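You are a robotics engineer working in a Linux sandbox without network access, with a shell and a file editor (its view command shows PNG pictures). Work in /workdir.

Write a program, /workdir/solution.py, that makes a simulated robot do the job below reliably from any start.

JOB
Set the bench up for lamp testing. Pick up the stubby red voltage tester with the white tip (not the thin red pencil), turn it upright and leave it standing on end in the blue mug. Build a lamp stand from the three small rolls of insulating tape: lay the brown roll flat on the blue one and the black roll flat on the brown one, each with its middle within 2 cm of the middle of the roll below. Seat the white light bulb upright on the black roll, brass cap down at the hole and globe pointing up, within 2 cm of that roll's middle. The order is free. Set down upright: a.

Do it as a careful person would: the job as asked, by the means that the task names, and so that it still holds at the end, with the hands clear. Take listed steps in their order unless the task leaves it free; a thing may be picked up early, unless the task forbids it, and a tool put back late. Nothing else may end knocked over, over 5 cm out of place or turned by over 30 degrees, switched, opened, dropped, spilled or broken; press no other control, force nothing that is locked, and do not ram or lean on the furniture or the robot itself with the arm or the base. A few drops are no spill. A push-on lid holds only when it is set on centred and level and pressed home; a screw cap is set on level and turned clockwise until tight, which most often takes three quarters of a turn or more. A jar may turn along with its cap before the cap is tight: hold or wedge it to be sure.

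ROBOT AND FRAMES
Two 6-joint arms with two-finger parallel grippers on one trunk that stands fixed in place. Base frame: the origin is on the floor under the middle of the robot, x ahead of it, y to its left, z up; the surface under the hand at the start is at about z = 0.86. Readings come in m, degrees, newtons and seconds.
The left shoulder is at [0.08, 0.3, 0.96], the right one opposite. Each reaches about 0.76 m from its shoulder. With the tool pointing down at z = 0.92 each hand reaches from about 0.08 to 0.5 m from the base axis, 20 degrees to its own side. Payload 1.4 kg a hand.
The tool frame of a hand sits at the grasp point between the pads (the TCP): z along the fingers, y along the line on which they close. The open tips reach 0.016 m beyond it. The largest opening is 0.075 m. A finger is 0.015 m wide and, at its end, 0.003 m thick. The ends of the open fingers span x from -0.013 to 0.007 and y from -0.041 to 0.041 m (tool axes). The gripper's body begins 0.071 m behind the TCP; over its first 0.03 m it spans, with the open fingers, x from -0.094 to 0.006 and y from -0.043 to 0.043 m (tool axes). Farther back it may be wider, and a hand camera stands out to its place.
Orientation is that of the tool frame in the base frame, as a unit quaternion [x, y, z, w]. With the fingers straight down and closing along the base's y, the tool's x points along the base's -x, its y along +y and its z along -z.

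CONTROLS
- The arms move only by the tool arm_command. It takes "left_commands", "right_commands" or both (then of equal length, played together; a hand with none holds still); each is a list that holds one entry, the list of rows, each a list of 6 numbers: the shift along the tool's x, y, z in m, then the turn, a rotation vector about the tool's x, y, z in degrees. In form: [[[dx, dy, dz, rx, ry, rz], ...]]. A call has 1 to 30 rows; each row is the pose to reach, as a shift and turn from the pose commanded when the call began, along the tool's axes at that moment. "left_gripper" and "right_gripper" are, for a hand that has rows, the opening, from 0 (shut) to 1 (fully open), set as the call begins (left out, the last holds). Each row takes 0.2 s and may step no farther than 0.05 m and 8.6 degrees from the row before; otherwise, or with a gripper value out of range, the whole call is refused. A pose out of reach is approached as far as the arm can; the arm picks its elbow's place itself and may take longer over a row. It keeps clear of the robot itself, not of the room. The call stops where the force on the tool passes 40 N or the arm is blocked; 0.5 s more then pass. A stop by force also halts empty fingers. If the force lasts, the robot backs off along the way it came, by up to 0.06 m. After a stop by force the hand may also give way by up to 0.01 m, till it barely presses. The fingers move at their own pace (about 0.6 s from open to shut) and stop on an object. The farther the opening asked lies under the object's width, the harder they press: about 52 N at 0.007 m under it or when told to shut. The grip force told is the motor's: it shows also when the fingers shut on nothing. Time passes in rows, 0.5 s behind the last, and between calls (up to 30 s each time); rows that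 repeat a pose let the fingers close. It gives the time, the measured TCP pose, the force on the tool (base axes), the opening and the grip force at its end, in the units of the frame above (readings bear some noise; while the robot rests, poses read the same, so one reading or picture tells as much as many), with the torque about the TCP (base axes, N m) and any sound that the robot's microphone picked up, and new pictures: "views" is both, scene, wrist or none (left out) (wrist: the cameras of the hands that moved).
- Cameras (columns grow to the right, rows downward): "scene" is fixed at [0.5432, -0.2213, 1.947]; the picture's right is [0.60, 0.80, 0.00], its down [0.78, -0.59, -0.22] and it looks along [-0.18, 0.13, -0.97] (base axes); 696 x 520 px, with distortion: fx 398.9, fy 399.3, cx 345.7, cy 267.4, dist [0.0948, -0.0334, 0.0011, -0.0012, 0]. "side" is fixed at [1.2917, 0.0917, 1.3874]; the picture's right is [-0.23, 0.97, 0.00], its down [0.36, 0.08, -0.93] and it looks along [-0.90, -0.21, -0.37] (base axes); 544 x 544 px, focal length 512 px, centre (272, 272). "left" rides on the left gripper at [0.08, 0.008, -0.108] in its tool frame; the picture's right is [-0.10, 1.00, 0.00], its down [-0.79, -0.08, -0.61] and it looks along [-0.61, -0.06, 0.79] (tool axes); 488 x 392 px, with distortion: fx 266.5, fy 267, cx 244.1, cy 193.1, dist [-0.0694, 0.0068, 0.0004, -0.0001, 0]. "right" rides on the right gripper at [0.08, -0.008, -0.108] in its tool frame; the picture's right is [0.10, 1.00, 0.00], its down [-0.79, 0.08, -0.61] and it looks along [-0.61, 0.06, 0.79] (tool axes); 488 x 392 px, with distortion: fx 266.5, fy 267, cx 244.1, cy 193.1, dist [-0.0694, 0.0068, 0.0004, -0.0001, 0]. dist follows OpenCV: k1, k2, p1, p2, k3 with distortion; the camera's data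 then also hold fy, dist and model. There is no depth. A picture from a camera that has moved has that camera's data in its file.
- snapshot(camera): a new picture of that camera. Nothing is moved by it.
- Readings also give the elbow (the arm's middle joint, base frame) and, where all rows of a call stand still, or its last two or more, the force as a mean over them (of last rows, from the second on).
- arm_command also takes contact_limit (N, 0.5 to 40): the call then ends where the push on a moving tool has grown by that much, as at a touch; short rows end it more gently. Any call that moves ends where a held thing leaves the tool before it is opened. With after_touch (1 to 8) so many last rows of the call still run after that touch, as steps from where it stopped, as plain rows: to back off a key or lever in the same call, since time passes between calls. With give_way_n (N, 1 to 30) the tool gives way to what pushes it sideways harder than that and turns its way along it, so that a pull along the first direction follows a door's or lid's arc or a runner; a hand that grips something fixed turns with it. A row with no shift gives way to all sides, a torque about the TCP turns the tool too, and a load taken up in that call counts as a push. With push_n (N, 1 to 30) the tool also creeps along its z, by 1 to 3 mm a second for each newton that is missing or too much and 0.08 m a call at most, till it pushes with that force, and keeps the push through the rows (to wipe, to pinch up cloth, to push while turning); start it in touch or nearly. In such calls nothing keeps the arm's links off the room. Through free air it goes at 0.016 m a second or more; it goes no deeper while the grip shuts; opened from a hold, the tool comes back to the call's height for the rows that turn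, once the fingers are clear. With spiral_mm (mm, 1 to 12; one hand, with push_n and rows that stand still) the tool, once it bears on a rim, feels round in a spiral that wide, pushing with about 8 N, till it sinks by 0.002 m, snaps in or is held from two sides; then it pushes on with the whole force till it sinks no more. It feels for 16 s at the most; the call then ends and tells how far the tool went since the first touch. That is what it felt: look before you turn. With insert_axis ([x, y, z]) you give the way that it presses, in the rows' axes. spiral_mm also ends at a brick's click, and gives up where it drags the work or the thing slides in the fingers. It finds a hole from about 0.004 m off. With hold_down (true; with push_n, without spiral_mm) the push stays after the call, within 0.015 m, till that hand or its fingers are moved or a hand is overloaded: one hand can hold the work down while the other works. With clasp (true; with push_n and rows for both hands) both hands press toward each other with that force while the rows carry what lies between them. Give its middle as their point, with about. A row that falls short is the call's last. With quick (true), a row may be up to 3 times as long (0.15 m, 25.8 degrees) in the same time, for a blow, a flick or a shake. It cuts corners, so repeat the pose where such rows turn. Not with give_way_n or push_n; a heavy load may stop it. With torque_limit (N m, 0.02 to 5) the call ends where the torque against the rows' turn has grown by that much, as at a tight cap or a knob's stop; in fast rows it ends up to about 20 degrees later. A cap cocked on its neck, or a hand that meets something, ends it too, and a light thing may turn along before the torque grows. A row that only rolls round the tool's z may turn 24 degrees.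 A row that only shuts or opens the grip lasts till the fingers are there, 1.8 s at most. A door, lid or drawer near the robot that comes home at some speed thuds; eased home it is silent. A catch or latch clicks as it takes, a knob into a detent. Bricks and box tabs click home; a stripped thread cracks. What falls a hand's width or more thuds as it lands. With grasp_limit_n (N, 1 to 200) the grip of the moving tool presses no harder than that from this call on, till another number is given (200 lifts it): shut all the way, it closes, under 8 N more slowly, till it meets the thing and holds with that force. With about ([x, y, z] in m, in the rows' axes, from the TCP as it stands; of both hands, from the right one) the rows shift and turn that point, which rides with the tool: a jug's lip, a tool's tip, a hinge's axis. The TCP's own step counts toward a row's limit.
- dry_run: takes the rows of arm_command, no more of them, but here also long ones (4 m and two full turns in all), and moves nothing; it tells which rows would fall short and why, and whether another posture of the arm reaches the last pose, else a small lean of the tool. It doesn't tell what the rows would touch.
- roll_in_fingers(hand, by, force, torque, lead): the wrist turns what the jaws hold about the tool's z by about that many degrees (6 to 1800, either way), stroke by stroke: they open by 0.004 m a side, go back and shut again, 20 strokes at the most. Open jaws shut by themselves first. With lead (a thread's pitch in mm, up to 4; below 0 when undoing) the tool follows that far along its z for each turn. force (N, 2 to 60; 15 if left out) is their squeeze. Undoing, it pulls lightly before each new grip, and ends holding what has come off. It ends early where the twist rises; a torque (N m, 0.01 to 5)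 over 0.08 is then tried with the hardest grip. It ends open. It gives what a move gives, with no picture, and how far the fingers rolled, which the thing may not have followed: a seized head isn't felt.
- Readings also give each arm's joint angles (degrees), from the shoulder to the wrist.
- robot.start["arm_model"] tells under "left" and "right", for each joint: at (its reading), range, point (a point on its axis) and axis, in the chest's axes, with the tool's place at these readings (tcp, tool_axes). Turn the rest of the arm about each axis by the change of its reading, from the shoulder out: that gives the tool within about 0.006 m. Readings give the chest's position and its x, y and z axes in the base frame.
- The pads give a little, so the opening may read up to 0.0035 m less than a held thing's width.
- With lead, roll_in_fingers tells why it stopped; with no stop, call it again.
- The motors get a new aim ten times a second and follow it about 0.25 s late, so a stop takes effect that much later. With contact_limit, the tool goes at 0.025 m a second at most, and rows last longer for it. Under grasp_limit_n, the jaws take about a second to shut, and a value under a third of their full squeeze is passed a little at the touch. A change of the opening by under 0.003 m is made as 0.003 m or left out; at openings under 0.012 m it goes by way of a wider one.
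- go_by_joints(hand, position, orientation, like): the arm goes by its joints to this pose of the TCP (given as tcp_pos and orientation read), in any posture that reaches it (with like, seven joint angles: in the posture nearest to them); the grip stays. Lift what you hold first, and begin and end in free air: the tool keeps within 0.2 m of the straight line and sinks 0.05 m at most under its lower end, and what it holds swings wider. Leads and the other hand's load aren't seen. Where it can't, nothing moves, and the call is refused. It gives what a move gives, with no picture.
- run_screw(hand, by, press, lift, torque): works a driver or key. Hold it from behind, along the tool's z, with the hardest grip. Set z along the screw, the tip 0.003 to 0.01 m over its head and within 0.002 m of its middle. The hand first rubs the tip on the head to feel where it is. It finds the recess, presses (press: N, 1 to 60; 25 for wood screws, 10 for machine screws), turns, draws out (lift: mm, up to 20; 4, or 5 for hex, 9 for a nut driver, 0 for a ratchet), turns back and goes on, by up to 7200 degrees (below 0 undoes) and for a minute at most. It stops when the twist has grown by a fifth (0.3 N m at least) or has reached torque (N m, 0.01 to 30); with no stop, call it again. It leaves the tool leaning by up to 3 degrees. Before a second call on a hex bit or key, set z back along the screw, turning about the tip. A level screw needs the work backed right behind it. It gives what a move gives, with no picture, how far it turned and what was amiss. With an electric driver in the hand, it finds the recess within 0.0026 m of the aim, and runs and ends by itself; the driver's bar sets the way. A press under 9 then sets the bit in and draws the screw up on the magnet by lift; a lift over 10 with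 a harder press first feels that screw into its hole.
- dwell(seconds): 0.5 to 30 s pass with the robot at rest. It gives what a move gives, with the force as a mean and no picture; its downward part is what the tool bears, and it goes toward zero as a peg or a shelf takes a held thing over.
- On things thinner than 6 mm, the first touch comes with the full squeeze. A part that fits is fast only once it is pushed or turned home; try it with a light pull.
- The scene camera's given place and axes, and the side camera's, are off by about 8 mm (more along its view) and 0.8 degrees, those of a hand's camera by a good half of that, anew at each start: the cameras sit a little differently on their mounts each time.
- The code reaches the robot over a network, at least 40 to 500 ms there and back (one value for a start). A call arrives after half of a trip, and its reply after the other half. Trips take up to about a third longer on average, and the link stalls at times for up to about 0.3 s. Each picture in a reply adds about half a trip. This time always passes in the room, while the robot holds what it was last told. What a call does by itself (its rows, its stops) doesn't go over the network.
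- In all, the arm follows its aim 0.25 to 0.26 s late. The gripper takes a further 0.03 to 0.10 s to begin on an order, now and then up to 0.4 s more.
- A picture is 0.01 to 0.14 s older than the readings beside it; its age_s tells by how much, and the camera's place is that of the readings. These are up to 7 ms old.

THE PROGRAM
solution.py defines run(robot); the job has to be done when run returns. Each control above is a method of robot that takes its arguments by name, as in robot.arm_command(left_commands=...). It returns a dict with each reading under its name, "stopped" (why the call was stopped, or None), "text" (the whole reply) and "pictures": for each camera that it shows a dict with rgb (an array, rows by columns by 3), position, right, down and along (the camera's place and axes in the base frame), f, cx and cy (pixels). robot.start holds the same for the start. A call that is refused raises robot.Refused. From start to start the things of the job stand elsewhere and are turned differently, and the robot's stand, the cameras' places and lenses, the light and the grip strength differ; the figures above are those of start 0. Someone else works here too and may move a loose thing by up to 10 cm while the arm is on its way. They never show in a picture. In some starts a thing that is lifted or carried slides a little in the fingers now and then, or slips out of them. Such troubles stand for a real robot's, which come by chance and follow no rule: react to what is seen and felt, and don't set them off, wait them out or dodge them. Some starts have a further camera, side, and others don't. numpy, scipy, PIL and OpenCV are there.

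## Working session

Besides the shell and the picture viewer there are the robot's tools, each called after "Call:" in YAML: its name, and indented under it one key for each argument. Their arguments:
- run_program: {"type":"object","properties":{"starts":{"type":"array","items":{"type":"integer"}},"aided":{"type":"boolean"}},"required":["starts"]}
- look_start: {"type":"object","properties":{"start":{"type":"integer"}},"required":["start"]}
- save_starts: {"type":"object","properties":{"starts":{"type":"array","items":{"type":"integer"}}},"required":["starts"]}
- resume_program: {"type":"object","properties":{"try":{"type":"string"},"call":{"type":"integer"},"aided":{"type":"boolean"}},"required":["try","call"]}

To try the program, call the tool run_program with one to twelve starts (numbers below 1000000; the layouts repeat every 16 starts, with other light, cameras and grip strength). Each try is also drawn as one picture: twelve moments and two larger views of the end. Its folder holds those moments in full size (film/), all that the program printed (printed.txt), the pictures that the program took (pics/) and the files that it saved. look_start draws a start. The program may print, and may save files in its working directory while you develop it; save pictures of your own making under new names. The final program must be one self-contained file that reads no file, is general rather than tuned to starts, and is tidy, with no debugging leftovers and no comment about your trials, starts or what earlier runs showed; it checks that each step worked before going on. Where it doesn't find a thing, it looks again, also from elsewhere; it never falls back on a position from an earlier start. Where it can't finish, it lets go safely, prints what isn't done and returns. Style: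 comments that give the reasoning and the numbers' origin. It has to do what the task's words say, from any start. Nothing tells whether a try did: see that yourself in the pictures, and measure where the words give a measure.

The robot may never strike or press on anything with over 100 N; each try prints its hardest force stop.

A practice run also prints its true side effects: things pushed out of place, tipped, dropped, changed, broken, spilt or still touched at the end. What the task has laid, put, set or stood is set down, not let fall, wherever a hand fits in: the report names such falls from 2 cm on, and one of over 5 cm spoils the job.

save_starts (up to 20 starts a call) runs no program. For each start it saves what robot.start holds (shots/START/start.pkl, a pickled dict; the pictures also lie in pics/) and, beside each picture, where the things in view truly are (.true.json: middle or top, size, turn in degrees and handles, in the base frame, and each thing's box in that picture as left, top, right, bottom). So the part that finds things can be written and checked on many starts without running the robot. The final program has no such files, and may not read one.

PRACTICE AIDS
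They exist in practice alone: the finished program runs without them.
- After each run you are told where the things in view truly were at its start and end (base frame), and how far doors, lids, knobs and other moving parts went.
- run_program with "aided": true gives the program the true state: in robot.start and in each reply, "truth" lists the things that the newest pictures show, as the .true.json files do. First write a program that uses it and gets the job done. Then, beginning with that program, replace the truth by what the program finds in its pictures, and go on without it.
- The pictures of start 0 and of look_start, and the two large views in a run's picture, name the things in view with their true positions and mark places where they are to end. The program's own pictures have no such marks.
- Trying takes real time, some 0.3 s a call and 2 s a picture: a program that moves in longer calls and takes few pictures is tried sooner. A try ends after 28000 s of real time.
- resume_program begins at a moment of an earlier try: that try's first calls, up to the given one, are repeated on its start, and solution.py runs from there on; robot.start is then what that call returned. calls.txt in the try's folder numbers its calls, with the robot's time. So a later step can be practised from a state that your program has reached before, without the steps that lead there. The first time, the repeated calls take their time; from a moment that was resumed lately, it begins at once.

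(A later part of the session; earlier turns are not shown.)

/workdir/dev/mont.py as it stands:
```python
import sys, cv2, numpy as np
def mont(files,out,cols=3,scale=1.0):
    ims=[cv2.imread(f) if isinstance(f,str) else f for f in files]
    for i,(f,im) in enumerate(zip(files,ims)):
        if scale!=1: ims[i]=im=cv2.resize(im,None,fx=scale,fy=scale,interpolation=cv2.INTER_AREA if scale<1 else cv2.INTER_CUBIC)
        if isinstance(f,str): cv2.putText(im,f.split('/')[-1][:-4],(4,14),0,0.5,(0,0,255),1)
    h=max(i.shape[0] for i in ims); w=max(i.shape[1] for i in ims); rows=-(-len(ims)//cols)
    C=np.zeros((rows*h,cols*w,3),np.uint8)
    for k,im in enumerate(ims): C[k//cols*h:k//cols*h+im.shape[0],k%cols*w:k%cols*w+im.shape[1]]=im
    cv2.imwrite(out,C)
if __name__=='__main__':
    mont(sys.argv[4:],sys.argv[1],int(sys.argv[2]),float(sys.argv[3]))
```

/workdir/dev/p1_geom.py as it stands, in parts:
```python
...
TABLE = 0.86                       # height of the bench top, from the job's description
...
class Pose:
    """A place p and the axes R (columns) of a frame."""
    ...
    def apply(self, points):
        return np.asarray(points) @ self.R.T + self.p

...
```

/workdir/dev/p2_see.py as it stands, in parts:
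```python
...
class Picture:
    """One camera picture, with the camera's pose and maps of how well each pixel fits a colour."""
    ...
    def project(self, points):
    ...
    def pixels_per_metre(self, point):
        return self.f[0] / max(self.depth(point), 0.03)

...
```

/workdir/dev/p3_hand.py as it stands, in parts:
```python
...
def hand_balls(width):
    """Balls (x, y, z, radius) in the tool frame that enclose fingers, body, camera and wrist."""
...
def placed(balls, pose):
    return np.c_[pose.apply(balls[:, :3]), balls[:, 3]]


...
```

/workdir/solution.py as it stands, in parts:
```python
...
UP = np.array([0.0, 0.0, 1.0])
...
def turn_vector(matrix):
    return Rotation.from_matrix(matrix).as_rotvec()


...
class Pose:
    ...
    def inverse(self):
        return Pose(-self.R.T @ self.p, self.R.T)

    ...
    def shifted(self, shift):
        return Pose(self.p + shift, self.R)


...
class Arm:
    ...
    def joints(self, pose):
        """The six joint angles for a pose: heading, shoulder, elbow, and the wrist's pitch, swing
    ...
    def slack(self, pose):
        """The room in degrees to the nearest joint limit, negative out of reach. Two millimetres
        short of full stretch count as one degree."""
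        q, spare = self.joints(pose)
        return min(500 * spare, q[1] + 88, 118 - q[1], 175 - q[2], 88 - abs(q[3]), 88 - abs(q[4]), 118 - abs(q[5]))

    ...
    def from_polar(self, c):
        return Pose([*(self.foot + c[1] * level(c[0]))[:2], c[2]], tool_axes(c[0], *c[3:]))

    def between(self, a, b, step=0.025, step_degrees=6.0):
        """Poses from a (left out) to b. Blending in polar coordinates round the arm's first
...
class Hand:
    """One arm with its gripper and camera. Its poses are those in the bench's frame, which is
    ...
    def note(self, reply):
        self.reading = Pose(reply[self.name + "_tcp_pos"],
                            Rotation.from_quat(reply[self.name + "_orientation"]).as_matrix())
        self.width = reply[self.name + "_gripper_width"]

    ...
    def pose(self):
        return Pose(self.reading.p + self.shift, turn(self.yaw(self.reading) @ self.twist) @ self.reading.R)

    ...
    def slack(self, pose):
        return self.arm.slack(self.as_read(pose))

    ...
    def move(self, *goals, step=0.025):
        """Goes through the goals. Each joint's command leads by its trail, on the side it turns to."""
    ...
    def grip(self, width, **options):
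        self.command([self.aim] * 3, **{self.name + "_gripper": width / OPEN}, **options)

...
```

```bash
cd /workdir; awk '/^\[(5[3-9]|6[0-9]|7[0-9]) /' runs/012_start31/log.txt | cut -c1-200; sed -n 56,72p runs/012_start31/calls.txt | cut -c1-260
```

```text
[53 109] hold tester True pad in thing [  5.6   0.2 104.9] lean 78.3 side -0.5 w 23.1
[53 109] look mug moved 0.2 at [519.8  74.8 860. ] rel [100.6 -93.4 187.9] shift [3.6 2.4 4.8] twist [2.4 0.4 0.5] scores  mug:0.84 bla:0.00
[54 112]       TRUTH voltage [0.522, 0.068, 1.051] yaw 3.0 tilt 85 [0.975, 1.127]
[54 112]   travel left [ 522.4   73.7 1090.9] [71.2  5.7 -2.4] spare 145 miss [ 1.8 -0.3  2.7]
[55 113]   settle calls 1 miss [ 1.5 -0.2  2.3] rot [-0.4 -0.8  0. ] lag [0. 0. 0.] F [0.8, 0.5, 1.0]
[56 114] hold tester True pad in thing [  5.9   0.1 104.9] lean 78.1 side -0.4 w 23.1
[57 114] survey 0.14 ['blu', 'bro', 'bla', 'bul']  blu:0.98 bro:0.95 bla:0.93 gla:0.55 WIDE-mug:0.19 whi:0.92
[58 115]       TRUTH voltage [0.521, 0.064, 1.044] yaw -6.0 tilt 85 [0.968, 1.12]
[58 115]   settle calls 1 miss [ 1.3 -0.5  5.4] rot [-0.4 -0.9 -0. ] lag [0. 0. 0.] F [2.2, -2.3, 0.7]
[59 119]       TRUTH voltage [0.521, 0.065, 0.948] yaw -4.0 tilt 85 [0.872, 1.024]
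[59 119]   settle calls 1 miss [ 2.1 -0.7  1.3] rot [-0.3 -0.7 -0. ] lag [0. 0. 0.] F [0.6, 0.1, 1.5]
[60 120] look mug moved 0.0 at [519.8  74.8 860. ] rel [124.9   1.4  44.1] shift [3.6 2.4 4.8] twist [2.4 0.4 0.5] scores  mug:0.36
[61 121]       TRUTH voltage [0.524, 0.063, 0.943] yaw 1.0 tilt 86 [0.867, 1.019]
[61 121]   settle calls 1 miss [-0.   0.5 -2.8] rot [0.1 0.3 0.1] lag [0. 0. 0.] F [-0.6, -0.3, 2.3]
[62 122]       TRUTH voltage [0.528, 0.061, 0.943] yaw 26.0 tilt 89 [0.867, 1.018]
[63 124]       TRUTH voltage [0.53, 0.06, 0.942] yaw 43.0 tilt 89 [0.867, 1.018]
[63 124] TROUBLE something is in the way of the tester
[64 127]       TRUTH voltage [0.526, 0.061, 1.037] yaw 17.0 tilt 88 [0.961, 1.113]
[65 132]       TRUTH voltage [0.439, 0.232, 1.016] yaw 47.0 tilt 20 [0.987, 1.046]
[65 132] TROUBLE a move was refused: row 1 steps farther than a row can; nothing moved
[67 135]       TRUTH voltage [0.421, 0.255, 0.871] yaw 60.0 tilt 1 [0.86, 0.883]
[67 135]   travel left [443.8 292.2 902.1] [ -5.7 -10.5 -61.3] spare 67 miss [ 1.5 -0.6 17.9]
[68 136]       TRUTH voltage [0.42, 0.253, 0.87] yaw 60.0 tilt 1 [0.86, 0.88]
[69 138]       TRUTH voltage [0.423, 0.254, 0.872] yaw 60.0 tilt 1 [0.861, 0.883]
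[70 140]   settle calls 3 miss [0.9 1.3 4.6] rot [ 0.2 -0.2 -0.4] lag [ 1.4 -0.8 17.3] F [0.4, 0.4, -1.5]
[71 141]       TRUTH voltage [0.422, 0.252, 0.87] yaw 60.0 tilt 1 [0.86, 0.88]
[71 141]   release tester foot [392.  198.1 871.7] F [1.8, 0.4, 3.0]
[72 143]   grip 0.048100000000000004 -> 48.2 N 0.0 F [-2.9, -0.2, 0.0]
[74 146]   travel left [ 186.9  572.  1020. ] [15.  0. -0.] spare 116 miss [-241.3  297.4   59.3]
[75 146] update tester [-2.7 -8.4 -1.5]
[75 146] survey None ['blu', 'bro', 'bla', 'mug', 'bul', 'tes']  blu:0.98 bro:0.96 bla:0.93 gla:0.78 whi:0.92 red:0.58 WIDE-tes:0.37 blu[ 658.1 -144.8  860. ] bro[ 399.3 -188.6  860. ] bla[453.3 -25.6
[75 146] plan tester ('left', 'cost 2.0', array([ -2.3,  -4.4, -62.7]), 'stop', None)
[75 146] ===== tester 
[76 162]   grip 0.075 -> 75.0 N 0.0 F [-1.6, 0.0, -0.2]
[77 164]   travel left [ 370.2  271.7 1001. ] [ 13.   -4.6 -66.1] spare 135 miss [-3.9  0.3 -8.8]
[78 164] update tester [-2.7 -8.5 -1.6]
[78 164] survey 0.14 ['blu', 'bro', 'bla', 'mug', 'bul', 'tes']  blu:0.98 bro:0.96 bla:0.93 gla:0.78 whi:0.92 red:0.80
[79 165] look tester moved 0.3 at [390.6 198.7 870. ] rel [ 65.6 -13.9 143.5] shift [ 8.3  5.8 -2.2] twist [4.2 1.1 0.3] scores  tes:0.87 bla:0.00 mug:0.35
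[79 165] plan tester ('left', 'cost 1.9', array([ -4.8,  -8.8, -61.3]), 'stop', None)
56 113.5 s arm_command
57 113.7 s snapshot
58 115.1 s arm_command
59 118.7 s arm_command
60 119.5 s arm_command
61 120.9 s arm_command
62 122.5 s arm_command
63 123.7 s arm_command
64 127.1 s arm_command
65 131.8 s arm_command
66 132.7 s arm_command
67 135.3 s arm_command
68 136.5 s arm_command
69 138.1 s arm_command
70 139.5 s arm_command
71 141.1 s arm_command
72 142.9 s arm_command
```

```bash
cd /workdir; awk '/^\[([0-9]|[1-7][0-9]) /' runs/012_start18/log.txt | grep "settle\|travel" | cut -c1-200; awk '/^\[(12[4-9]|1[3-8][0-9]) /' runs/012_start18/log.txt | grep "settle\|travel" | cut -c1-200; python - <<'E'
import pickle
s=pickle.load(open('shots/18/start.pkl','rb'))
print(s['arm_model']['left']['range'], s['chest position'])
E
```

```text
[7 34]   travel left [ 586.4  368.2 1006. ] [  22.2  -34.5 -118. ] spare 16 miss [ 1.4  1.3 -2.3]
[10 44]   travel left [615.6 371.8 918. ] [  24.6  -33.9 -114.1] spare 14 miss [ 1.3 -0.2 -2.8]
[11 45]   settle calls 1 miss [ 1.3 -0.1 -2.7] rot [-0.4  0.5  0.1] lag [0. 0. 0.] F [-1.5, -0.7, 1.1]
[14 49]   settle calls 1 miss [-0.3  0.8 -6.9] rot [-0.1  0.7  0. ] lag [0. 0. 0.] F [-3.0, -0.8, 0.9]
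[20 57]   settle calls 5 miss [ -0.2  -3.2 -10.8] rot [-0.1  1.5 -1. ] lag [ -1.8  -7.5 -18. ] F [-2.5, 2.8, 6.2]
[26 64]   settle calls 5 miss [ -0.7  -2.8 -12.8] rot [-1.1  2.9 -1.6] lag [ -4.9 -18.  -18. ] F [3.4, 5.0, 6.4]
[32 70]   settle calls 5 miss [ -0.5  -0.3 -13.3] rot [-1.3  3.2 -1.2] lag [ -4.9 -18.  -18. ] F [-5.0, 3.2, 5.6]
[38 76]   settle calls 5 miss [ -0.7  -0.4 -12.8] rot [-1.3  3.3 -1.5] lag [ -4.9 -18.  -18. ] F [-5.4, 2.7, 8.0]
[44 83]   settle calls 5 miss [  0.7   2.3 -15.3] rot [-0.4  3.9 -0.1] lag [ -9.1  -6.3 -18. ] F [-4.5, -2.2, 7.0]
[50 90]   settle calls 5 miss [ -0.1   2.3 -15.2] rot [ 0.8  2.9 -0.3] lag [ -6.3  -1.5 -18. ] F [-6.1, -2.7, 6.3]
[55 103]   travel left [ 186.9  571.9 1020. ] [15.  0. -0.] spare 117 miss [-0.2  0.4 -2. ]
[58 119]   travel left [ 555.9  365.5 1008. ] [  24.7  -33.9 -114.2] spare 36 miss [ 2.   0.3 -0.3]
[61 130]   travel left [612.8 377.6 913.6] [  27.4  -38.4 -115.8] spare 14 miss [ 2.6 -0.3 -2.3]
[63 132]   settle calls 2 miss [ 0.  -1.9 -2. ] rot [-0.5  0.   0. ] lag [1.9 1.  0. ] F [-4.9, -3.0, -0.3]
[67 137]   settle calls 2 miss [-0.8 -0.9 -4.8] rot [-0.1  0.4  0.1] lag [0.8 0.4 0. ] F [5.7, 4.2, 1.0]
[71 141]   settle calls 3 miss [-0.2 -0.9 -5.1] rot [-0.3  1.1 -0.1] lag [-2.3 -1.2  0. ] F [7.9, 4.6, 0.5]
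[124 306]   travel left [586.8 321.9 913.4] [  17.8  -36.4 -118.4] spare 20 miss [-2.2 -5.4  7.1]
[129 312]   settle calls 5 miss [-0.4  1.6  0.1] rot [-2.   2.   0.4] lag [-2.3 -5.3 12.2] F [6.5, 3.3, -0.6]
[131 314]   settle calls 1 miss [-1.4  1.4 -5.7] rot [-1.7  2.5  0.9] lag [-2.3 -5.3 12.2] F [-0.8, 0.6, 1.2]
[137 322]   settle calls 5 miss [-2.3  0.5 -7.4] rot [-1.6  5.1 -0. ] lag [ -9.8  -5.4 -14.8] F [3.3, 2.2, 8.2]
[143 329]   settle calls 5 miss [ -1.6   0.8 -13. ] rot [-1.1  6.5 -0. ] lag [-14.8  -7.7 -18. ] F [5.6, 2.7, 8.8]
[149 335]   settle calls 5 miss [ -1.5   0.7 -13.8] rot [-1.2  6.5 -0.1] lag [-14.8  -7.7 -18. ] F [4.2, 3.4, 9.9]
[155 342]   settle calls 5 miss [ -1.5   0.5 -13.9] rot [-1.2  6.5 -0. ] lag [-14.8  -7.7 -18. ] F [2.9, 1.2, 8.7]
[161 348]   settle calls 5 miss [ -1.4   0.2 -14.9] rot [-1.   7.  -0.3] lag [-17.3  -8.9 -18. ] F [4.3, 3.4, 9.7]
[167 354]   settle calls 5 miss [ -1.4   0.3 -16. ] rot [-1.2  7.7 -0.3] lag [-18.  -10.1 -18. ] F [5.6, 3.5, 8.3]
[170 364]   travel left [ 186.9  571.9 1020. ] [15.  0. -0.] spare 119 miss [-1.8 -4.3 16. ]
[173 381]   travel left [ 529.3  313.6 1006.9] [  15.8  -31.7 -118.3] spare 37 miss [ 1.6 -1.3 11.4]
[176 391]   travel left [589.2 315.6 916.9] [  15.6  -31.7 -117.9] spare 16 miss [-1.6 -2.8  8.8]
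[179 395]   settle calls 3 miss [ 0.7 -1.8  4.4] rot [-1.7  1.8  0.7] lag [-2.6 -1.2 13.9] F [5.9, 1.5, -0.8]
[181 397]   settle calls 1 miss [-0.  -1.2 -7.2] rot [-1.8  2.5  0.9] lag [-2.6 -1.2 13.9] F [3.8, 2.2, 0.1]
[184 401]   settle calls 2 miss [-0.4 -1.  -1.1] rot [-1.8  2.9  0.9] lag [-4.4 -2.1  6.7] F [11.9, 3.4, 0.2]
[[-148.0, 173.0], [-88.0, 118.0], [0.0, 0.0], [2.0, 175.0], [-88.0, 88.0], [2.0, 178.0], [-118.0, 118.0]] [0.0001, -0.0, 0.9599]
```

```bash
cd /workdir; ls runs/012_start18 runs/012_start18/film; python - <<'E'
import pickle,cv2,numpy as np
S=pickle.load(open('runs/012_start18/shots.pkl','rb'))
ims=[]
for s in S:
    if s['n'] in (15,21,45,138,168,185):
        im=cv2.imdecode(s['shot']['rgb'],1)[:,:,::-1].copy()
        cv2.putText(im,str(s['n']),(5,20),0,0.7,(0,0,255),2); ims.append(im)
ims=ims[:6]
cv2.imwrite('v/a.png',np.vstack([np.hstack(ims[:3]),np.hstack(ims[3:6])]))
E
```

```text
runs/012_start18:
calls.txt
dbg0.jpg
dbg1.jpg
dbg2.jpg
dbg3.jpg
film
film.png
log.txt
pics
printed.txt
shots.pkl
solution.py

runs/012_start18/film:
00_0s.png
01_44s.png
02_77s.png
03_118s.png
04_164s.png
05_212s.png
06_296s.png
07_401s.png
08_451s.png
09_497s.png
10_565s.png
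11_602s.png
```

View /workdir/v/a.png

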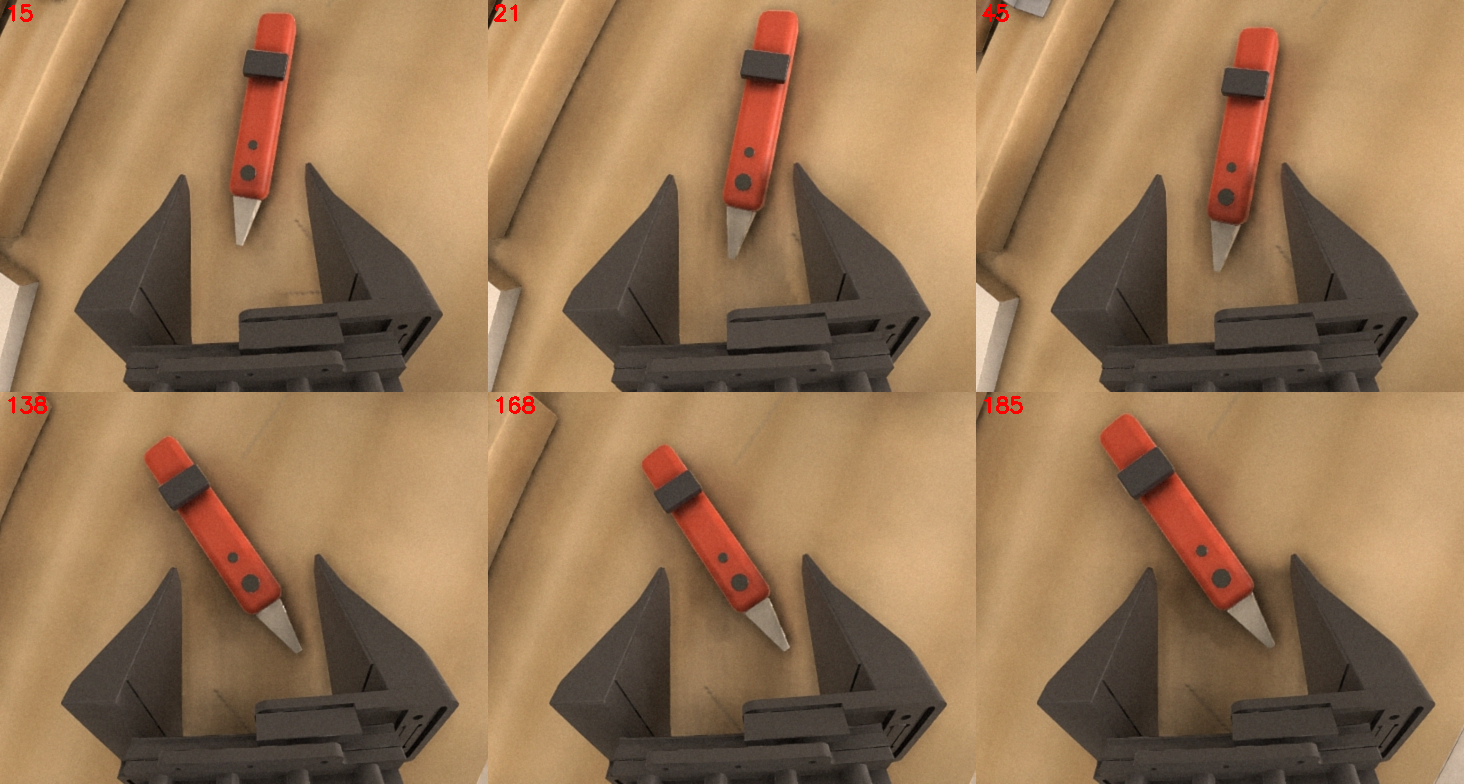

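```bash
cd /workdir; python - <<'E'
import cv2,numpy as np
a=cv2.imread('runs/012_start18/film/02_77s.png'); b=cv2.imread('runs/012_start18/film/07_401s.png'); print(a.shape)
s=cv2.imread('shots/18/pics/000_scene.png'); print(s.shape)
s=cv2.resize(s,None,fx=2,fy=2,interpolation=cv2.INTER_CUBIC)
cv2.imwrite('v/b.png',s)
cv2.imwrite('v/a.png',np.hstack([a,b]))
E
ls shots/18/pics; python -c "
import json
for t in json.load(open('/workdir/shots/18/pics/000_scene.true.json')): print(t)" | cut -c1-220
```

```text
(400, 640, 3)
(520, 696, 3)
000_left.json
000_left.png
000_left.true.json
000_right.json
000_right.png
000_right.true.json
000_scene.json
000_scene.png
000_scene.true.json
000_side.json
000_side.png
000_side.true.json
time_s
things
```

View /workdir/v/a.png

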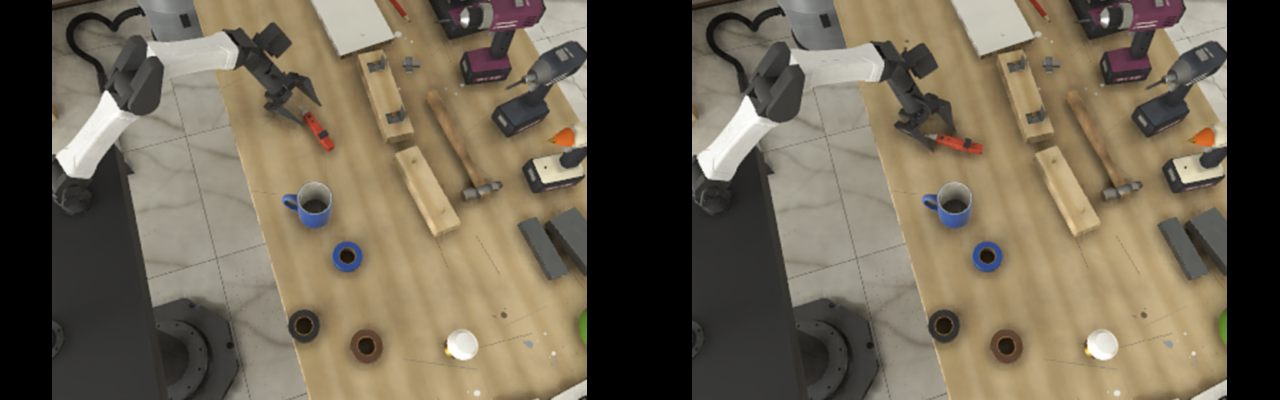

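View /workdir/v/b.png

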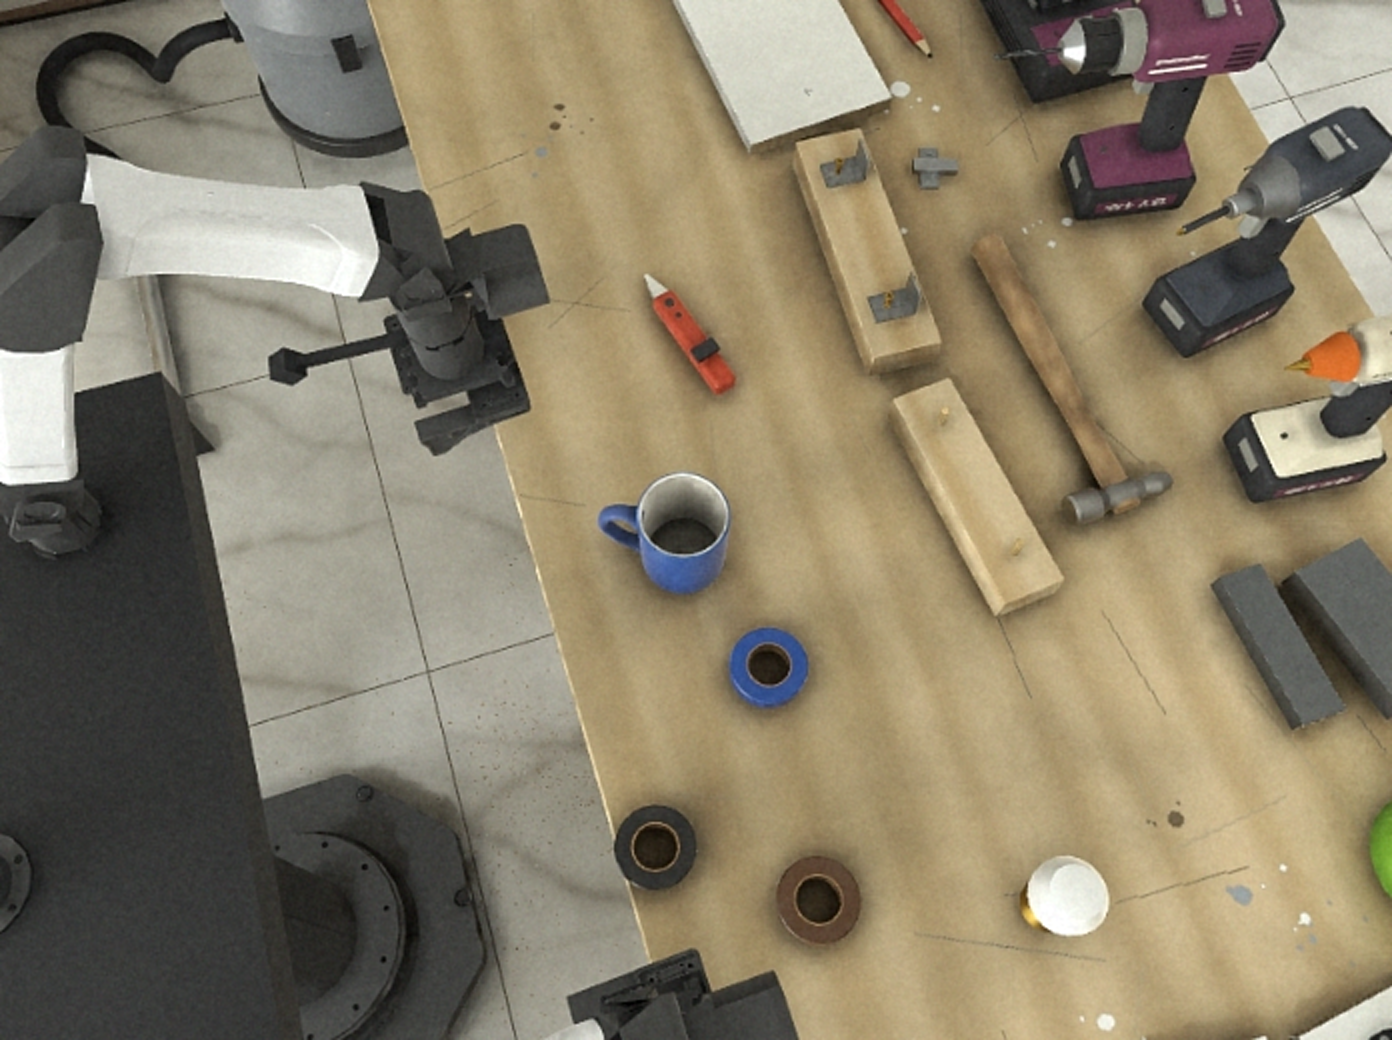

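```bash
cd /workdir/dev; cat lib.py | head -50; python - <<'E'
from lib import *
import pickle
np.set_printoptions(precision=4,suppress=True)
S=pickle.load(open('../runs/012_start18/shots.pkl','rb'))
for s in S:
    if s['tag']=='look' and s['name']=='tester':
        P=Pose(*s['pose']); n=P.R[2]; h=P.p[2]-TABLE
        b=placed(hand_balls(s['width']),P); low=(b[:,2]-b[:,3]-TABLE)
        c=np.array([[-0.094,y,-0.071] for y in (-0.043,0.043)])
        print(s['n'],'up in tool',n,'tcp h %.4f'%h,'ball low %.4f idx %d'%(low[6:].min(),6+low[6:].argmin()),'corner',P.apply(c)[:,2]-TABLE,'w %.3f'%s['width'])
E
```

```text
import glob,pickle,json,sys,os,time
_src=''.join(open(f).read() for f in sorted(glob.glob('/workdir/dev/p[0-9]_*.py')))
exec(compile(_src,'joined','exec'))
from mont import mont
np.set_printoptions(precision=1,suppress=True,linewidth=170)
def draw(im,picture,shape,pose,k=1,col=(0,255,0)):
    for c,P,uv,n in outline(picture,shape.parts,pose,4):
        for q in uv: cv2.circle(im,(int(round((q[0]+.5)*k-.5)),int(round((q[1]+.5)*k-.5))),0 if k<2 else 1,col,-1)
    if shape.core is not None:
        for q in picture.project(pose.apply(shape.core)): cv2.circle(im,(int(round((q[0]+.5)*k-.5)),int(round((q[1]+.5)*k-.5))),0 if k<2 else 1,(0,0,255),-1)
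def crop(picture,shape,pose,size=200,label='',ext=0.065):
    c=picture.project(middle(shape,pose)); h=max(ext,shape.height*0.6)*picture.pixels_per_metre(middle(shape,pose)); k=size/2/h
    M=np.array([[k,0,size/2-k*c[0]],[0,k,size/2-k*c[1]]])
    im=cv2.warpAffine(np.ascontiguousarray(picture.data['rgb'][:,:,::-1]),M,(size,size),flags=cv2.INTER_CUBIC)
    pts=[uv for _,_,uv,_ in colour_outline(picture,shape,pose,6/k)]
    if shape.core is not None and not is_glancing(picture,shape,pose): pts.append(picture.project(pose.apply(shape.core)))
    for q in np.vstack(pts)@M[:,:2].T+M[:,2]:
        if 0<=q[0]<size-1 and 0<=q[1]<size-1: im[int(round(q[1])):int(round(q[1]))+2,int(round(q[0])):int(round(q[0]))+2]=(0,255,0)
    if picture.rgb.shape[1]<500: im=im[::-1,::-1].copy()
    cv2.putText(im,label,(2,12),0,0.42,(0,0,255),1)
    return im
def rd(r,h): return Pose(r[h+'_tcp_pos'],Rotation.from_quat(r[h+'_orientation']).as_matrix())
def truths(T):
    out={}; rolls=['brown roll','blue roll','black roll']
    for t in T:
        n=t['name']
        if n.startswith('roll') and rolls: out[rolls.pop(0)]=t
        elif n=='voltage pen': out['tester']=t
        elif n=='mug': out['mug']=t
        elif n.startswith('lamp'): out['bulb']=t
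    return out
def true_pose(n,t):
    c=np.array(t['centre'])
    if n=='tester': return lying(SHAPES[n],c[0],c[1],t['yaw'])
    if n=='mug': c=c-0.019*level(t['yaw'])
    return standing(c[0],c[1],t['foot_top_z'][0])
def load_shots(run):
    out=pickle.load(open(f'/workdir/runs/{run}/shots.pkl','rb'))
    for s in out:
        s['run']=run; s['shot']['rgb']=cv2.imdecode(s['shot']['rgb'],cv2.IMREAD_COLOR); s['pose']=Pose(*s['pose']); s['mount']=Pose(*s['mount'])
        s['hold']=Pose(*s['hold']) if s['hold'] else None; s['things']={n:Pose(*p) for n,p in s['things'].items()}
    return out
def shot_picture(s,with_load=False):
    pic=Picture(s['shot'],s['pose']@s['mount'],shade=0.9)
    for part in finger_parts(s['width'])+[GRIPPER_BODY]: pic.block(s['pose'].apply(part))
    if with_load and s['load']:
        for c,_ in SHAPES[s['load']].parts: pic.block((s['pose']@s['hold']).apply(c))
    return pic
9 up in tool [ 0.6138 -0.1201 -0.7803] tcp h 0.1561 ball low 0.1508 idx 9 corner [0.1589 0.1486] w 0.075
12 up in tool [ 0.6314 -0.1868 -0.7526] tcp h 0.0606 ball low 0.0493 idx 9 corner [0.0627 0.0467] w 0.075
15 up in tool [ 0.6356 -0.1859 -0.7493] tcp h 0.0473 ball low 0.0366 idx 9 corner [0.0488 0.0328] w 0.065
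21 up in tool [ 0.6408 -0.1996 -0.7413] tcp h 0.0374 ball low 0.0252 idx 9 corner [0.0384 0.0212] w 0.065
27 up in tool [ 0.6323 -0.2271 -0.7407] tcp h 0.0380 ball low 0.0250 idx 9 corner [0.041  0.0214] w 0.065
33 up in tool [ 0.6305 -0.2336 -0.7402] tcp h 0.0380 ball low 0.0248 idx 9 corner [0.0414 0.0213] w 0.065
39 up in tool [ 0.6302 -0.2333 -0.7406] tcp h 0.0379 ball low 0.0247 idx 9 corner [0.0413 0.0212] w 0.065
45 up in tool [ 0.6447 -0.2356 -0.7273] tcp h 0.0401 ball low 0.0252 idx 9 corner [0.0413 0.021 ] w 0.065
51 up in tool [ 0.6553 -0.2104 -0.7255] tcp h 0.0397 ball low 0.0253 idx 9 corner [0.0387 0.0206] w 0.065
60 up in tool [ 0.6309 -0.1762 -0.7556] tcp h 0.1463 ball low 0.1358 idx 9 corner [0.1482 0.1331] w 0.075
64 up in tool [ 0.6913 -0.1786 -0.7002] tcp h 0.0562 ball low 0.0388 idx 9 corner [0.0486 0.0333] w 0.075
68 up in tool [ 0.6983 -0.179  -0.693 ] tcp h 0.0436 ball low 0.0262 idx 9 corner [0.0348 0.0194] w 0.066
72 up in tool [ 0.6974 -0.1928 -0.6903] tcp h 0.0449 ball low 0.0267 idx 9 corner [0.0366 0.02  ] w 0.066
85 up in tool [ 0.6164 -0.2236 -0.755 ] tcp h 0.1399 ball low 0.1276 idx 9 corner [0.1452 0.126 ] w 0.075
89 up in tool [-0.7958  0.0743 -0.601 ] tcp h 0.0361 ball low 0.0175 idx 14 corner [0.1504 0.1568] w 0.075
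91 up in tool [-0.772   0.0439 -0.6341] tcp h 0.0306 ball low 0.0181 idx 14 corner [0.1463 0.15  ] w 0.075
95 up in tool [-0.7695  0.0514 -0.6365] tcp h 0.0150 ball low 0.0029 idx 14 corner [0.1303 0.1347] w 0.075
113 up in tool [-0.7149  0.0342 -0.6984] tcp h 0.1302 ball low 0.1302 idx 14 corner [0.2455 0.2485] w 0.075
117 up in tool [-0.7139  0.0403 -0.6991] tcp h 0.0403 ball low 0.0404 idx 14 corner [0.1553 0.1588] w 0.075
123 up in tool [ 0.6002 -0.0251 -0.7994] tcp h 0.1310 ball low 0.1325 idx 9 corner [0.1324 0.1302] w 0.075
130 up in tool [ 0.6347 -0.0422 -0.7716] tcp h 0.0506 ball low 0.0477 idx 9 corner [0.0475 0.0439] w 0.075
132 up in tool [ 0.636  -0.0503 -0.7701] tcp h 0.0439 ball low 0.0403 idx 9 corner [0.0409 0.0366] w 0.075
138 up in tool [ 0.6469 -0.0919 -0.757 ] tcp h 0.0295 ball low 0.0224 idx 9 corner [0.0264 0.0184] w 0.075
144 up in tool [ 0.6613 -0.1086 -0.7422] tcp h 0.0331 ball low 0.0235 idx 9 corner [0.0283 0.0189] w 0.075
150 up in tool [ 0.6613 -0.1109 -0.7419] tcp h 0.0334 ball low 0.0237 idx 9 corner [0.0287 0.0192] w 0.075
156 up in tool [ 0.662  -0.1114 -0.7412] tcp h 0.0335 ball low 0.0237 idx 9 corner [0.0287 0.0191] w 0.075
162 up in tool [ 0.6654 -0.1173 -0.7372] tcp h 0.0347 ball low 0.0242 idx 9 corner [0.0295 0.0194] w 0.075
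168 up in tool [ 0.6661 -0.1286 -0.7347] tcp h 0.0357 ball low 0.0244 idx 9 corner [0.0308 0.0198] w 0.075
175 up in tool [ 0.5585 -0.0496 -0.828 ] tcp h 0.1341 ball low 0.1383 idx 9 corner [0.1425 0.1382] w 0.075
180 up in tool [ 0.5629 -0.0385 -0.8256] tcp h 0.0501 ball low 0.0545 idx 9 corner [0.0574 0.0541] w 0.075
182 up in tool [ 0.5659 -0.0522 -0.8228] tcp h 0.0464 ball low 0.0498 idx 9 corner [0.0539 0.0494] w 0.075
185 up in tool [ 0.5659 -0.0562 -0.8226] tcp h 0.0215 ball low 0.0247 idx 9 corner [0.0291 0.0243] w 0.075
```

```bash
cd /workdir; python - <<'E'
import cv2,numpy as np
s=cv2.imread('start0/pics/000_side.png'); print(s.shape)
cv2.imwrite('v/a.png',cv2.resize(s,None,fx=2,fy=2,interpolation=cv2.INTER_CUBIC))
E
```

```text
(544, 544, 3)
```

View /workdir/v/a.png

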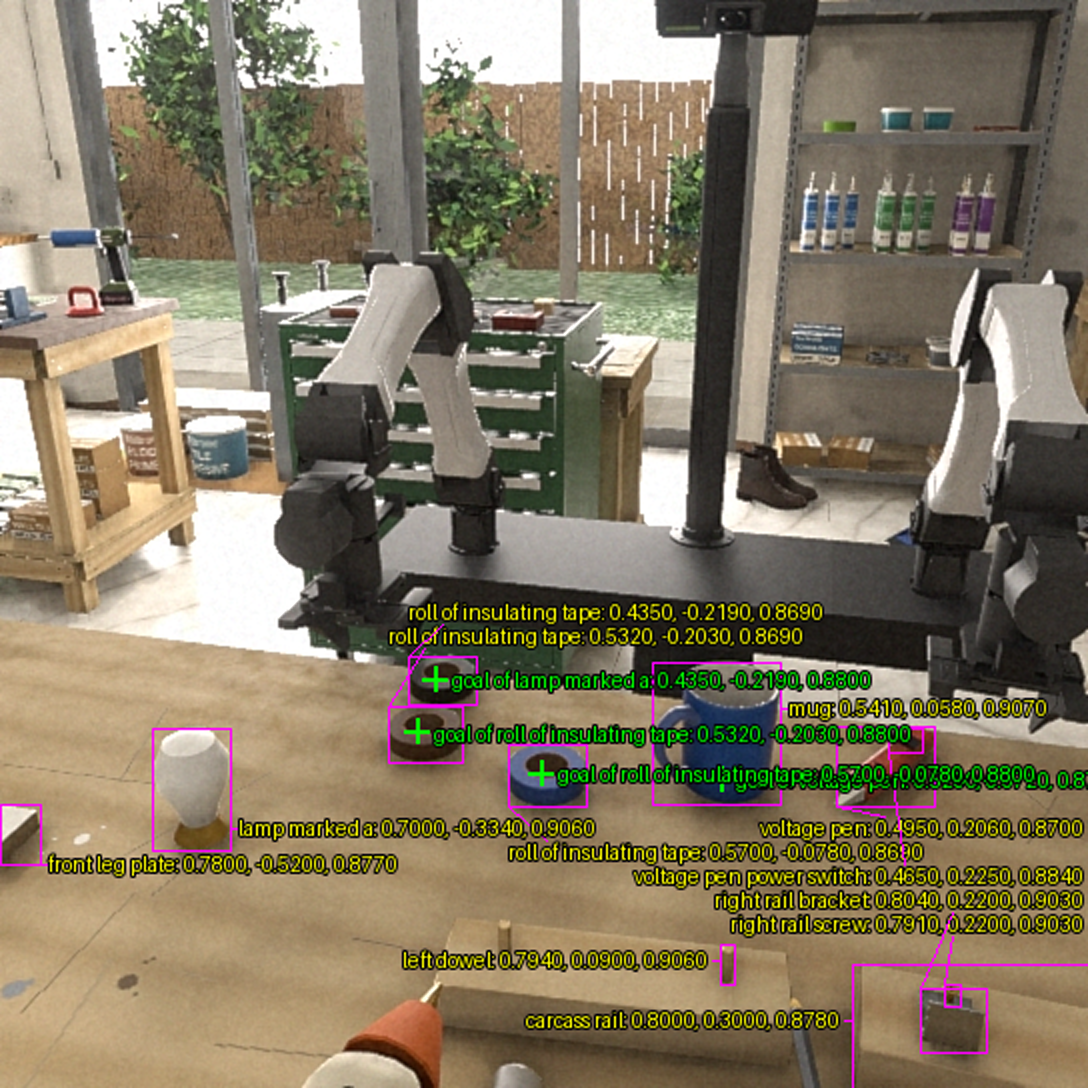

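```bash
cd /workdir/dev; cat > probe4.py <<'E'

import pickle
def run(robot):
    np.set_printoptions(precision=1,suppress=True,linewidth=170)
    L,Rr=Hand(robot,'left'),Hand(robot,'right')
    for h in (L,Rr): h.move(h.pose.shifted(0.1*UP),h.parking)
    out=[]
    for pol,w in (([-20,0.5,1.05,25,0,90],0.075),([-20,0.5,1.05,25,0,-90],0.075),([-20,0.5,1.05,25,-30,-110],0.04),([-20,0.55,1.08,70,-60,0],0.075)):
        L.move(L.arm.from_polar(pol)); L.grip(w)
        out.append((L.pose.p,L.pose.R,L.width,robot.snapshot(camera='side')['pictures']['side'],robot.snapshot(camera='scene')['pictures']['scene']))
    pickle.dump(out,open('probe.pkl','wb'))
    def raw(h,goal,label):
        path=h.arm.between(h.aim,goal)[:30]; back=h.aim.inverse()
        rows=[[*(back@p).p.tolist(),*np.degrees(turn_vector((back@p).R)).tolist()] for p in path]
        r=robot.arm_command(left_commands=[rows]); h.aim=path[-1]; h.note(r)
        print(label,'slack %.1f'%h.arm.slack(h.aim),'miss',1000*(h.aim.p-h.reading.p),np.degrees(turn_vector(h.aim.R@h.reading.R.T)),'stopped',r['stopped'],'|',[l for l in r['text'].split('\n') if not l.startswith(('left_','right_','chest','time'))])
    home=L.arm.from_polar([0,0.38,1.0,20,0,0])
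    raw(L,home,'home')
    raw(L,L.arm.from_polar([0,0.38,1.1,-8,0,0]),'little out')
    raw(L,home,'home')
    raw(L,L.arm.from_polar([0,0.38,1.2,-25,0,0]),'far out')
    try: raw(L,home,'home')
    except Exception as e: print('refused',e)
    r=robot.go_by_joints(hand='left',position=home.p.tolist(),orientation=Rotation.from_matrix(home.R).as_quat().tolist(),like=list(r0(L,home)))
    L.note(r); L.aim=home; print('joints',1000*(L.aim.p-L.reading.p),r['text'])
    raw(L,L.parking,'park'); raw(L,home,'home')
def r0(h,p):
    q=h.arm.joints(p)[0]; return [float(x) for x in (q[0],q[1],0,q[2],q[3],90+q[4],q[5])]
E
cat p[0-9]_*.py probe4.py > ../solution.py
```

```text
(no output)
```

Call:
run_program:
  starts: [0]
  aided: true

```text
start 0: the program ran to its end; ended at 58 s after 28 calls; force stops 0; side effects: none; picture: runs/013_start0/film.png
truly, at the start (base frame, m): voltage pen middle [0.495, 0.206, 0.87], turned -32.0 degrees; mug middle [0.541, 0.058, 0.907], turned -49.0 degrees; roll of insulating tape middle [0.532, -0.203, 0.869], turned -6.0 degrees; roll of insulating tape middle [0.57, -0.078, 0.869], turned 121.0 degrees; roll of insulating tape middle [0.435, -0.219, 0.869], turned -99.0 degrees; lamp marked a middle [0.7, -0.334, 0.906], turned -115.0 degrees; voltage pen power switch middle [0.465, 0.225, 0.884], turned to -7.0 degrees (shut -7.0, open 7.0); right rail screw middle [0.791, 0.22, 0.903], slid to 0.0 (shut 0.0, open 0.016); carcass rail middle [0.8, 0.3, 0.878], turned -93.0 degrees; right rail bracket middle [0.804, 0.22, 0.903], turned to -0.0 degrees (shut 0.0, open 90.0); left rail bracket middle [0.812, 0.379, 0.903], turned to -0.0 degrees (shut 0.0, open 90.0); front leg plate middle [0.78, -0.52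, 0.877], turned -90.0 degrees; left dowel middle [0.794, 0.09, 0.906], slid to 0.0 (shut 0.0, open 0.012)
truly, at the end (base frame, m): voltage pen middle [0.495, 0.206, 0.87], turned -32.0 degrees; mug middle [0.541, 0.058, 0.907], turned -49.0 degrees; roll of insulating tape middle [0.532, -0.203, 0.869], turned -6.0 degrees; roll of insulating tape middle [0.57, -0.078, 0.869], turned 121.0 degrees; roll of insulating tape middle [0.435, -0.219, 0.869], turned -99.0 degrees; lamp marked a middle [0.7, -0.334, 0.906], turned -115.0 degrees; voltage pen power switch middle [0.465, 0.225, 0.884], turned to -7.0 degrees (shut -7.0, open 7.0); right rail screw middle [0.791, 0.22, 0.903], slid to 0.0 (shut 0.0, open 0.016); carcass rail middle [0.8, 0.3, 0.878], turned -93.0 degrees; right rail bracket middle [0.804, 0.22, 0.903], turned to -0.0 degrees (shut 0.0, open 90.0); left rail bracket middle [0.812, 0.379, 0.903], turned to -0.0 degrees (shut 0.0, open 90.0); left dowel middle [0.794, 0.09, 0.906], slid to 0.0 (shut 0.0, open 0.012)
truly, parts that move: voltage pen power switch turns from -7 (shut) to 7 (open) degrees: -7 at the start, -7 to -7 on the way, -7 at the end; right rail screw slides from 0 (shut) to 16 (open) mm: 0 at the start, 0 to 0 on the way, 0 at the end; right rail bracket turns from 0 (shut) to 90 (open) degrees: -0 at the start, -0 to -0 on the way, -0 at the end; left rail bracket turns from 0 (shut) to 90 (open) degrees: -0 at the start, -0 to -0 on the way, -0 at the end; left dowel slides from 0 (shut) to 12 (open) mm: 0 at the start, 0 to 0 on the way, 0 at the end; right dowel slides from 0 (shut) to 12 (open) mm: 0 at the start, 0 to 0 on the way, 0 at the end
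home slack 25.9 miss [-1.8 -0.1 -0.8] [0.1 0.6 0.4] stopped None | ["left joints allow a turn about the tool's z of: [120.0, -120.0]"]
little out slack -28.8 miss [ 1.7 -0.1 61.3] [ 0.2 17.9  0.1] stopped None | ['left hand out of reach, approached as far as the arm can: row 3 (row 3: joint 4 at its end (1 is at the shoulder); short by 0.022 m and 6.0 degrees)', "left joints allow a turn about the tool's z of: [120.0, -120.0]"]
home slack 25.9 miss [-28.9   0.5  60.8] [-0.  16.8  0.1] stopped None | ["left joints allow a turn about the tool's z of: [120.0, -120.0]"]
far out slack -75.2 miss [  7.4  -0.7 147.6] [-0.1 37.1  0.1] stopped None | ['left hand out of reach, approached as far as the arm can: row 5 (row 5: joint 4 at its end (1 is at the shoulder); short by 0.01 m and 2.0 degrees)', "left joints allow a turn about the tool's z of: [120.0, -120.0]"]
home slack 25.9 miss [-112.6    0.5  102.8] [ 0.  36.9  0. ] stopped None | ["left joints allow a turn about the tool's z of: [120.0, -120.0]"]
joints [ 0.7 -0.6  5.9] time: 49.5
left_tcp_pos: [0.4393, 0.3006, 0.9941]
left_orientation: [0.001, 0.986, 0.002, 0.167]
left_wrist_force: [-2.7, 0.2, -4.0]
left_moment: [0.0, -0.12, 0.0]
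left_gripper_width: 0.0749
left_gripper_force: 0.0
left_joint angles: [0.0, 15.4, 0.0, 83.6, 61.7, 90.1, -0.1]
left_elbow: [0.15, 0.2999, 1.2152]
right_tcp_pos: [0.1842, -0.5719, 1.022]
right_orientation: [0.535, 0.835, -0.073, 0.108]
right_wrist_force: [1.5, -1.8, 1.5]
right_moment: [0.01, 0.02, -0.04]
right_gripper_width: 0.0749
right_gripper_force: 0.0
right_joint angles: [-65.3, 2.3, 0.0, 91.9, 70.8, 90.4, 0.0]
right_elbow: [0.0728, -0.328, 1.2241]
chest position: [-0.0, -0.0, 0.9601]
chest axes: [[1.0, 0.0, 0.0], [0.0, 1.0, 0.0], [0.0, 0.0, 1.0]]
park slack 17.7 miss [-1.6 -2.1  0.8] [-0.4 -0.   0.2] stopped None | ["left joints allow a turn about the tool's z of: [120.0, -120.0]"]
home slack 25.9 miss [3.3 1.7 0.6] [ 0.1 -0.1  0. ] stopped None | ["left joints allow a turn about the tool's z of: [120.0, -120.0]"]
```

```bash
cd /workdir/dev; cat > t_hand.py <<'E'
from lib import *
out=pickle.load(open('/workdir/runs/013_start0/probe.pkl','rb'))
rows=[]
for cam in (3,4):
  ims=[]
  for o in out:
    P=Pose(o[0],o[1]); pic=Picture(o[cam]); c=pic.project(P.apply([-0.03,0,-0.09])); size=450; k=size/(0.34*pic.pixels_per_metre(P.p))
    M=np.array([[k,0,size/2-k*c[0]],[0,k,size/2-k*c[1]]])
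    im=cv2.warpAffine(np.ascontiguousarray(o[cam]['rgb'][:,:,::-1]),M,(size,size),flags=cv2.INTER_CUBIC)
    im=(255*(im/255.)**0.6).astype(np.uint8)
    f=lambda p:tuple(int(v) for v in pic.project(p)@M[:,:2].T+M[:,2])
    for b in placed(hand_balls(o[2]),P): cv2.circle(im,f(b[:3]),int(b[3]*k*pic.pixels_per_metre(b[:3])),(0,255,0),1)
    for x in (-0.094,0.006):
        for y in (-0.043,0.043):
            for z in (-0.071,-0.101): cv2.circle(im,f(P.apply([x,y,z])),2,(0,0,255),-1)
    ims.append(im)
  rows.append(np.hstack(ims))
cv2.imwrite('/workdir/v/a.png',np.vstack(rows))
E
python t_hand.py
```

```text
(no output)
```

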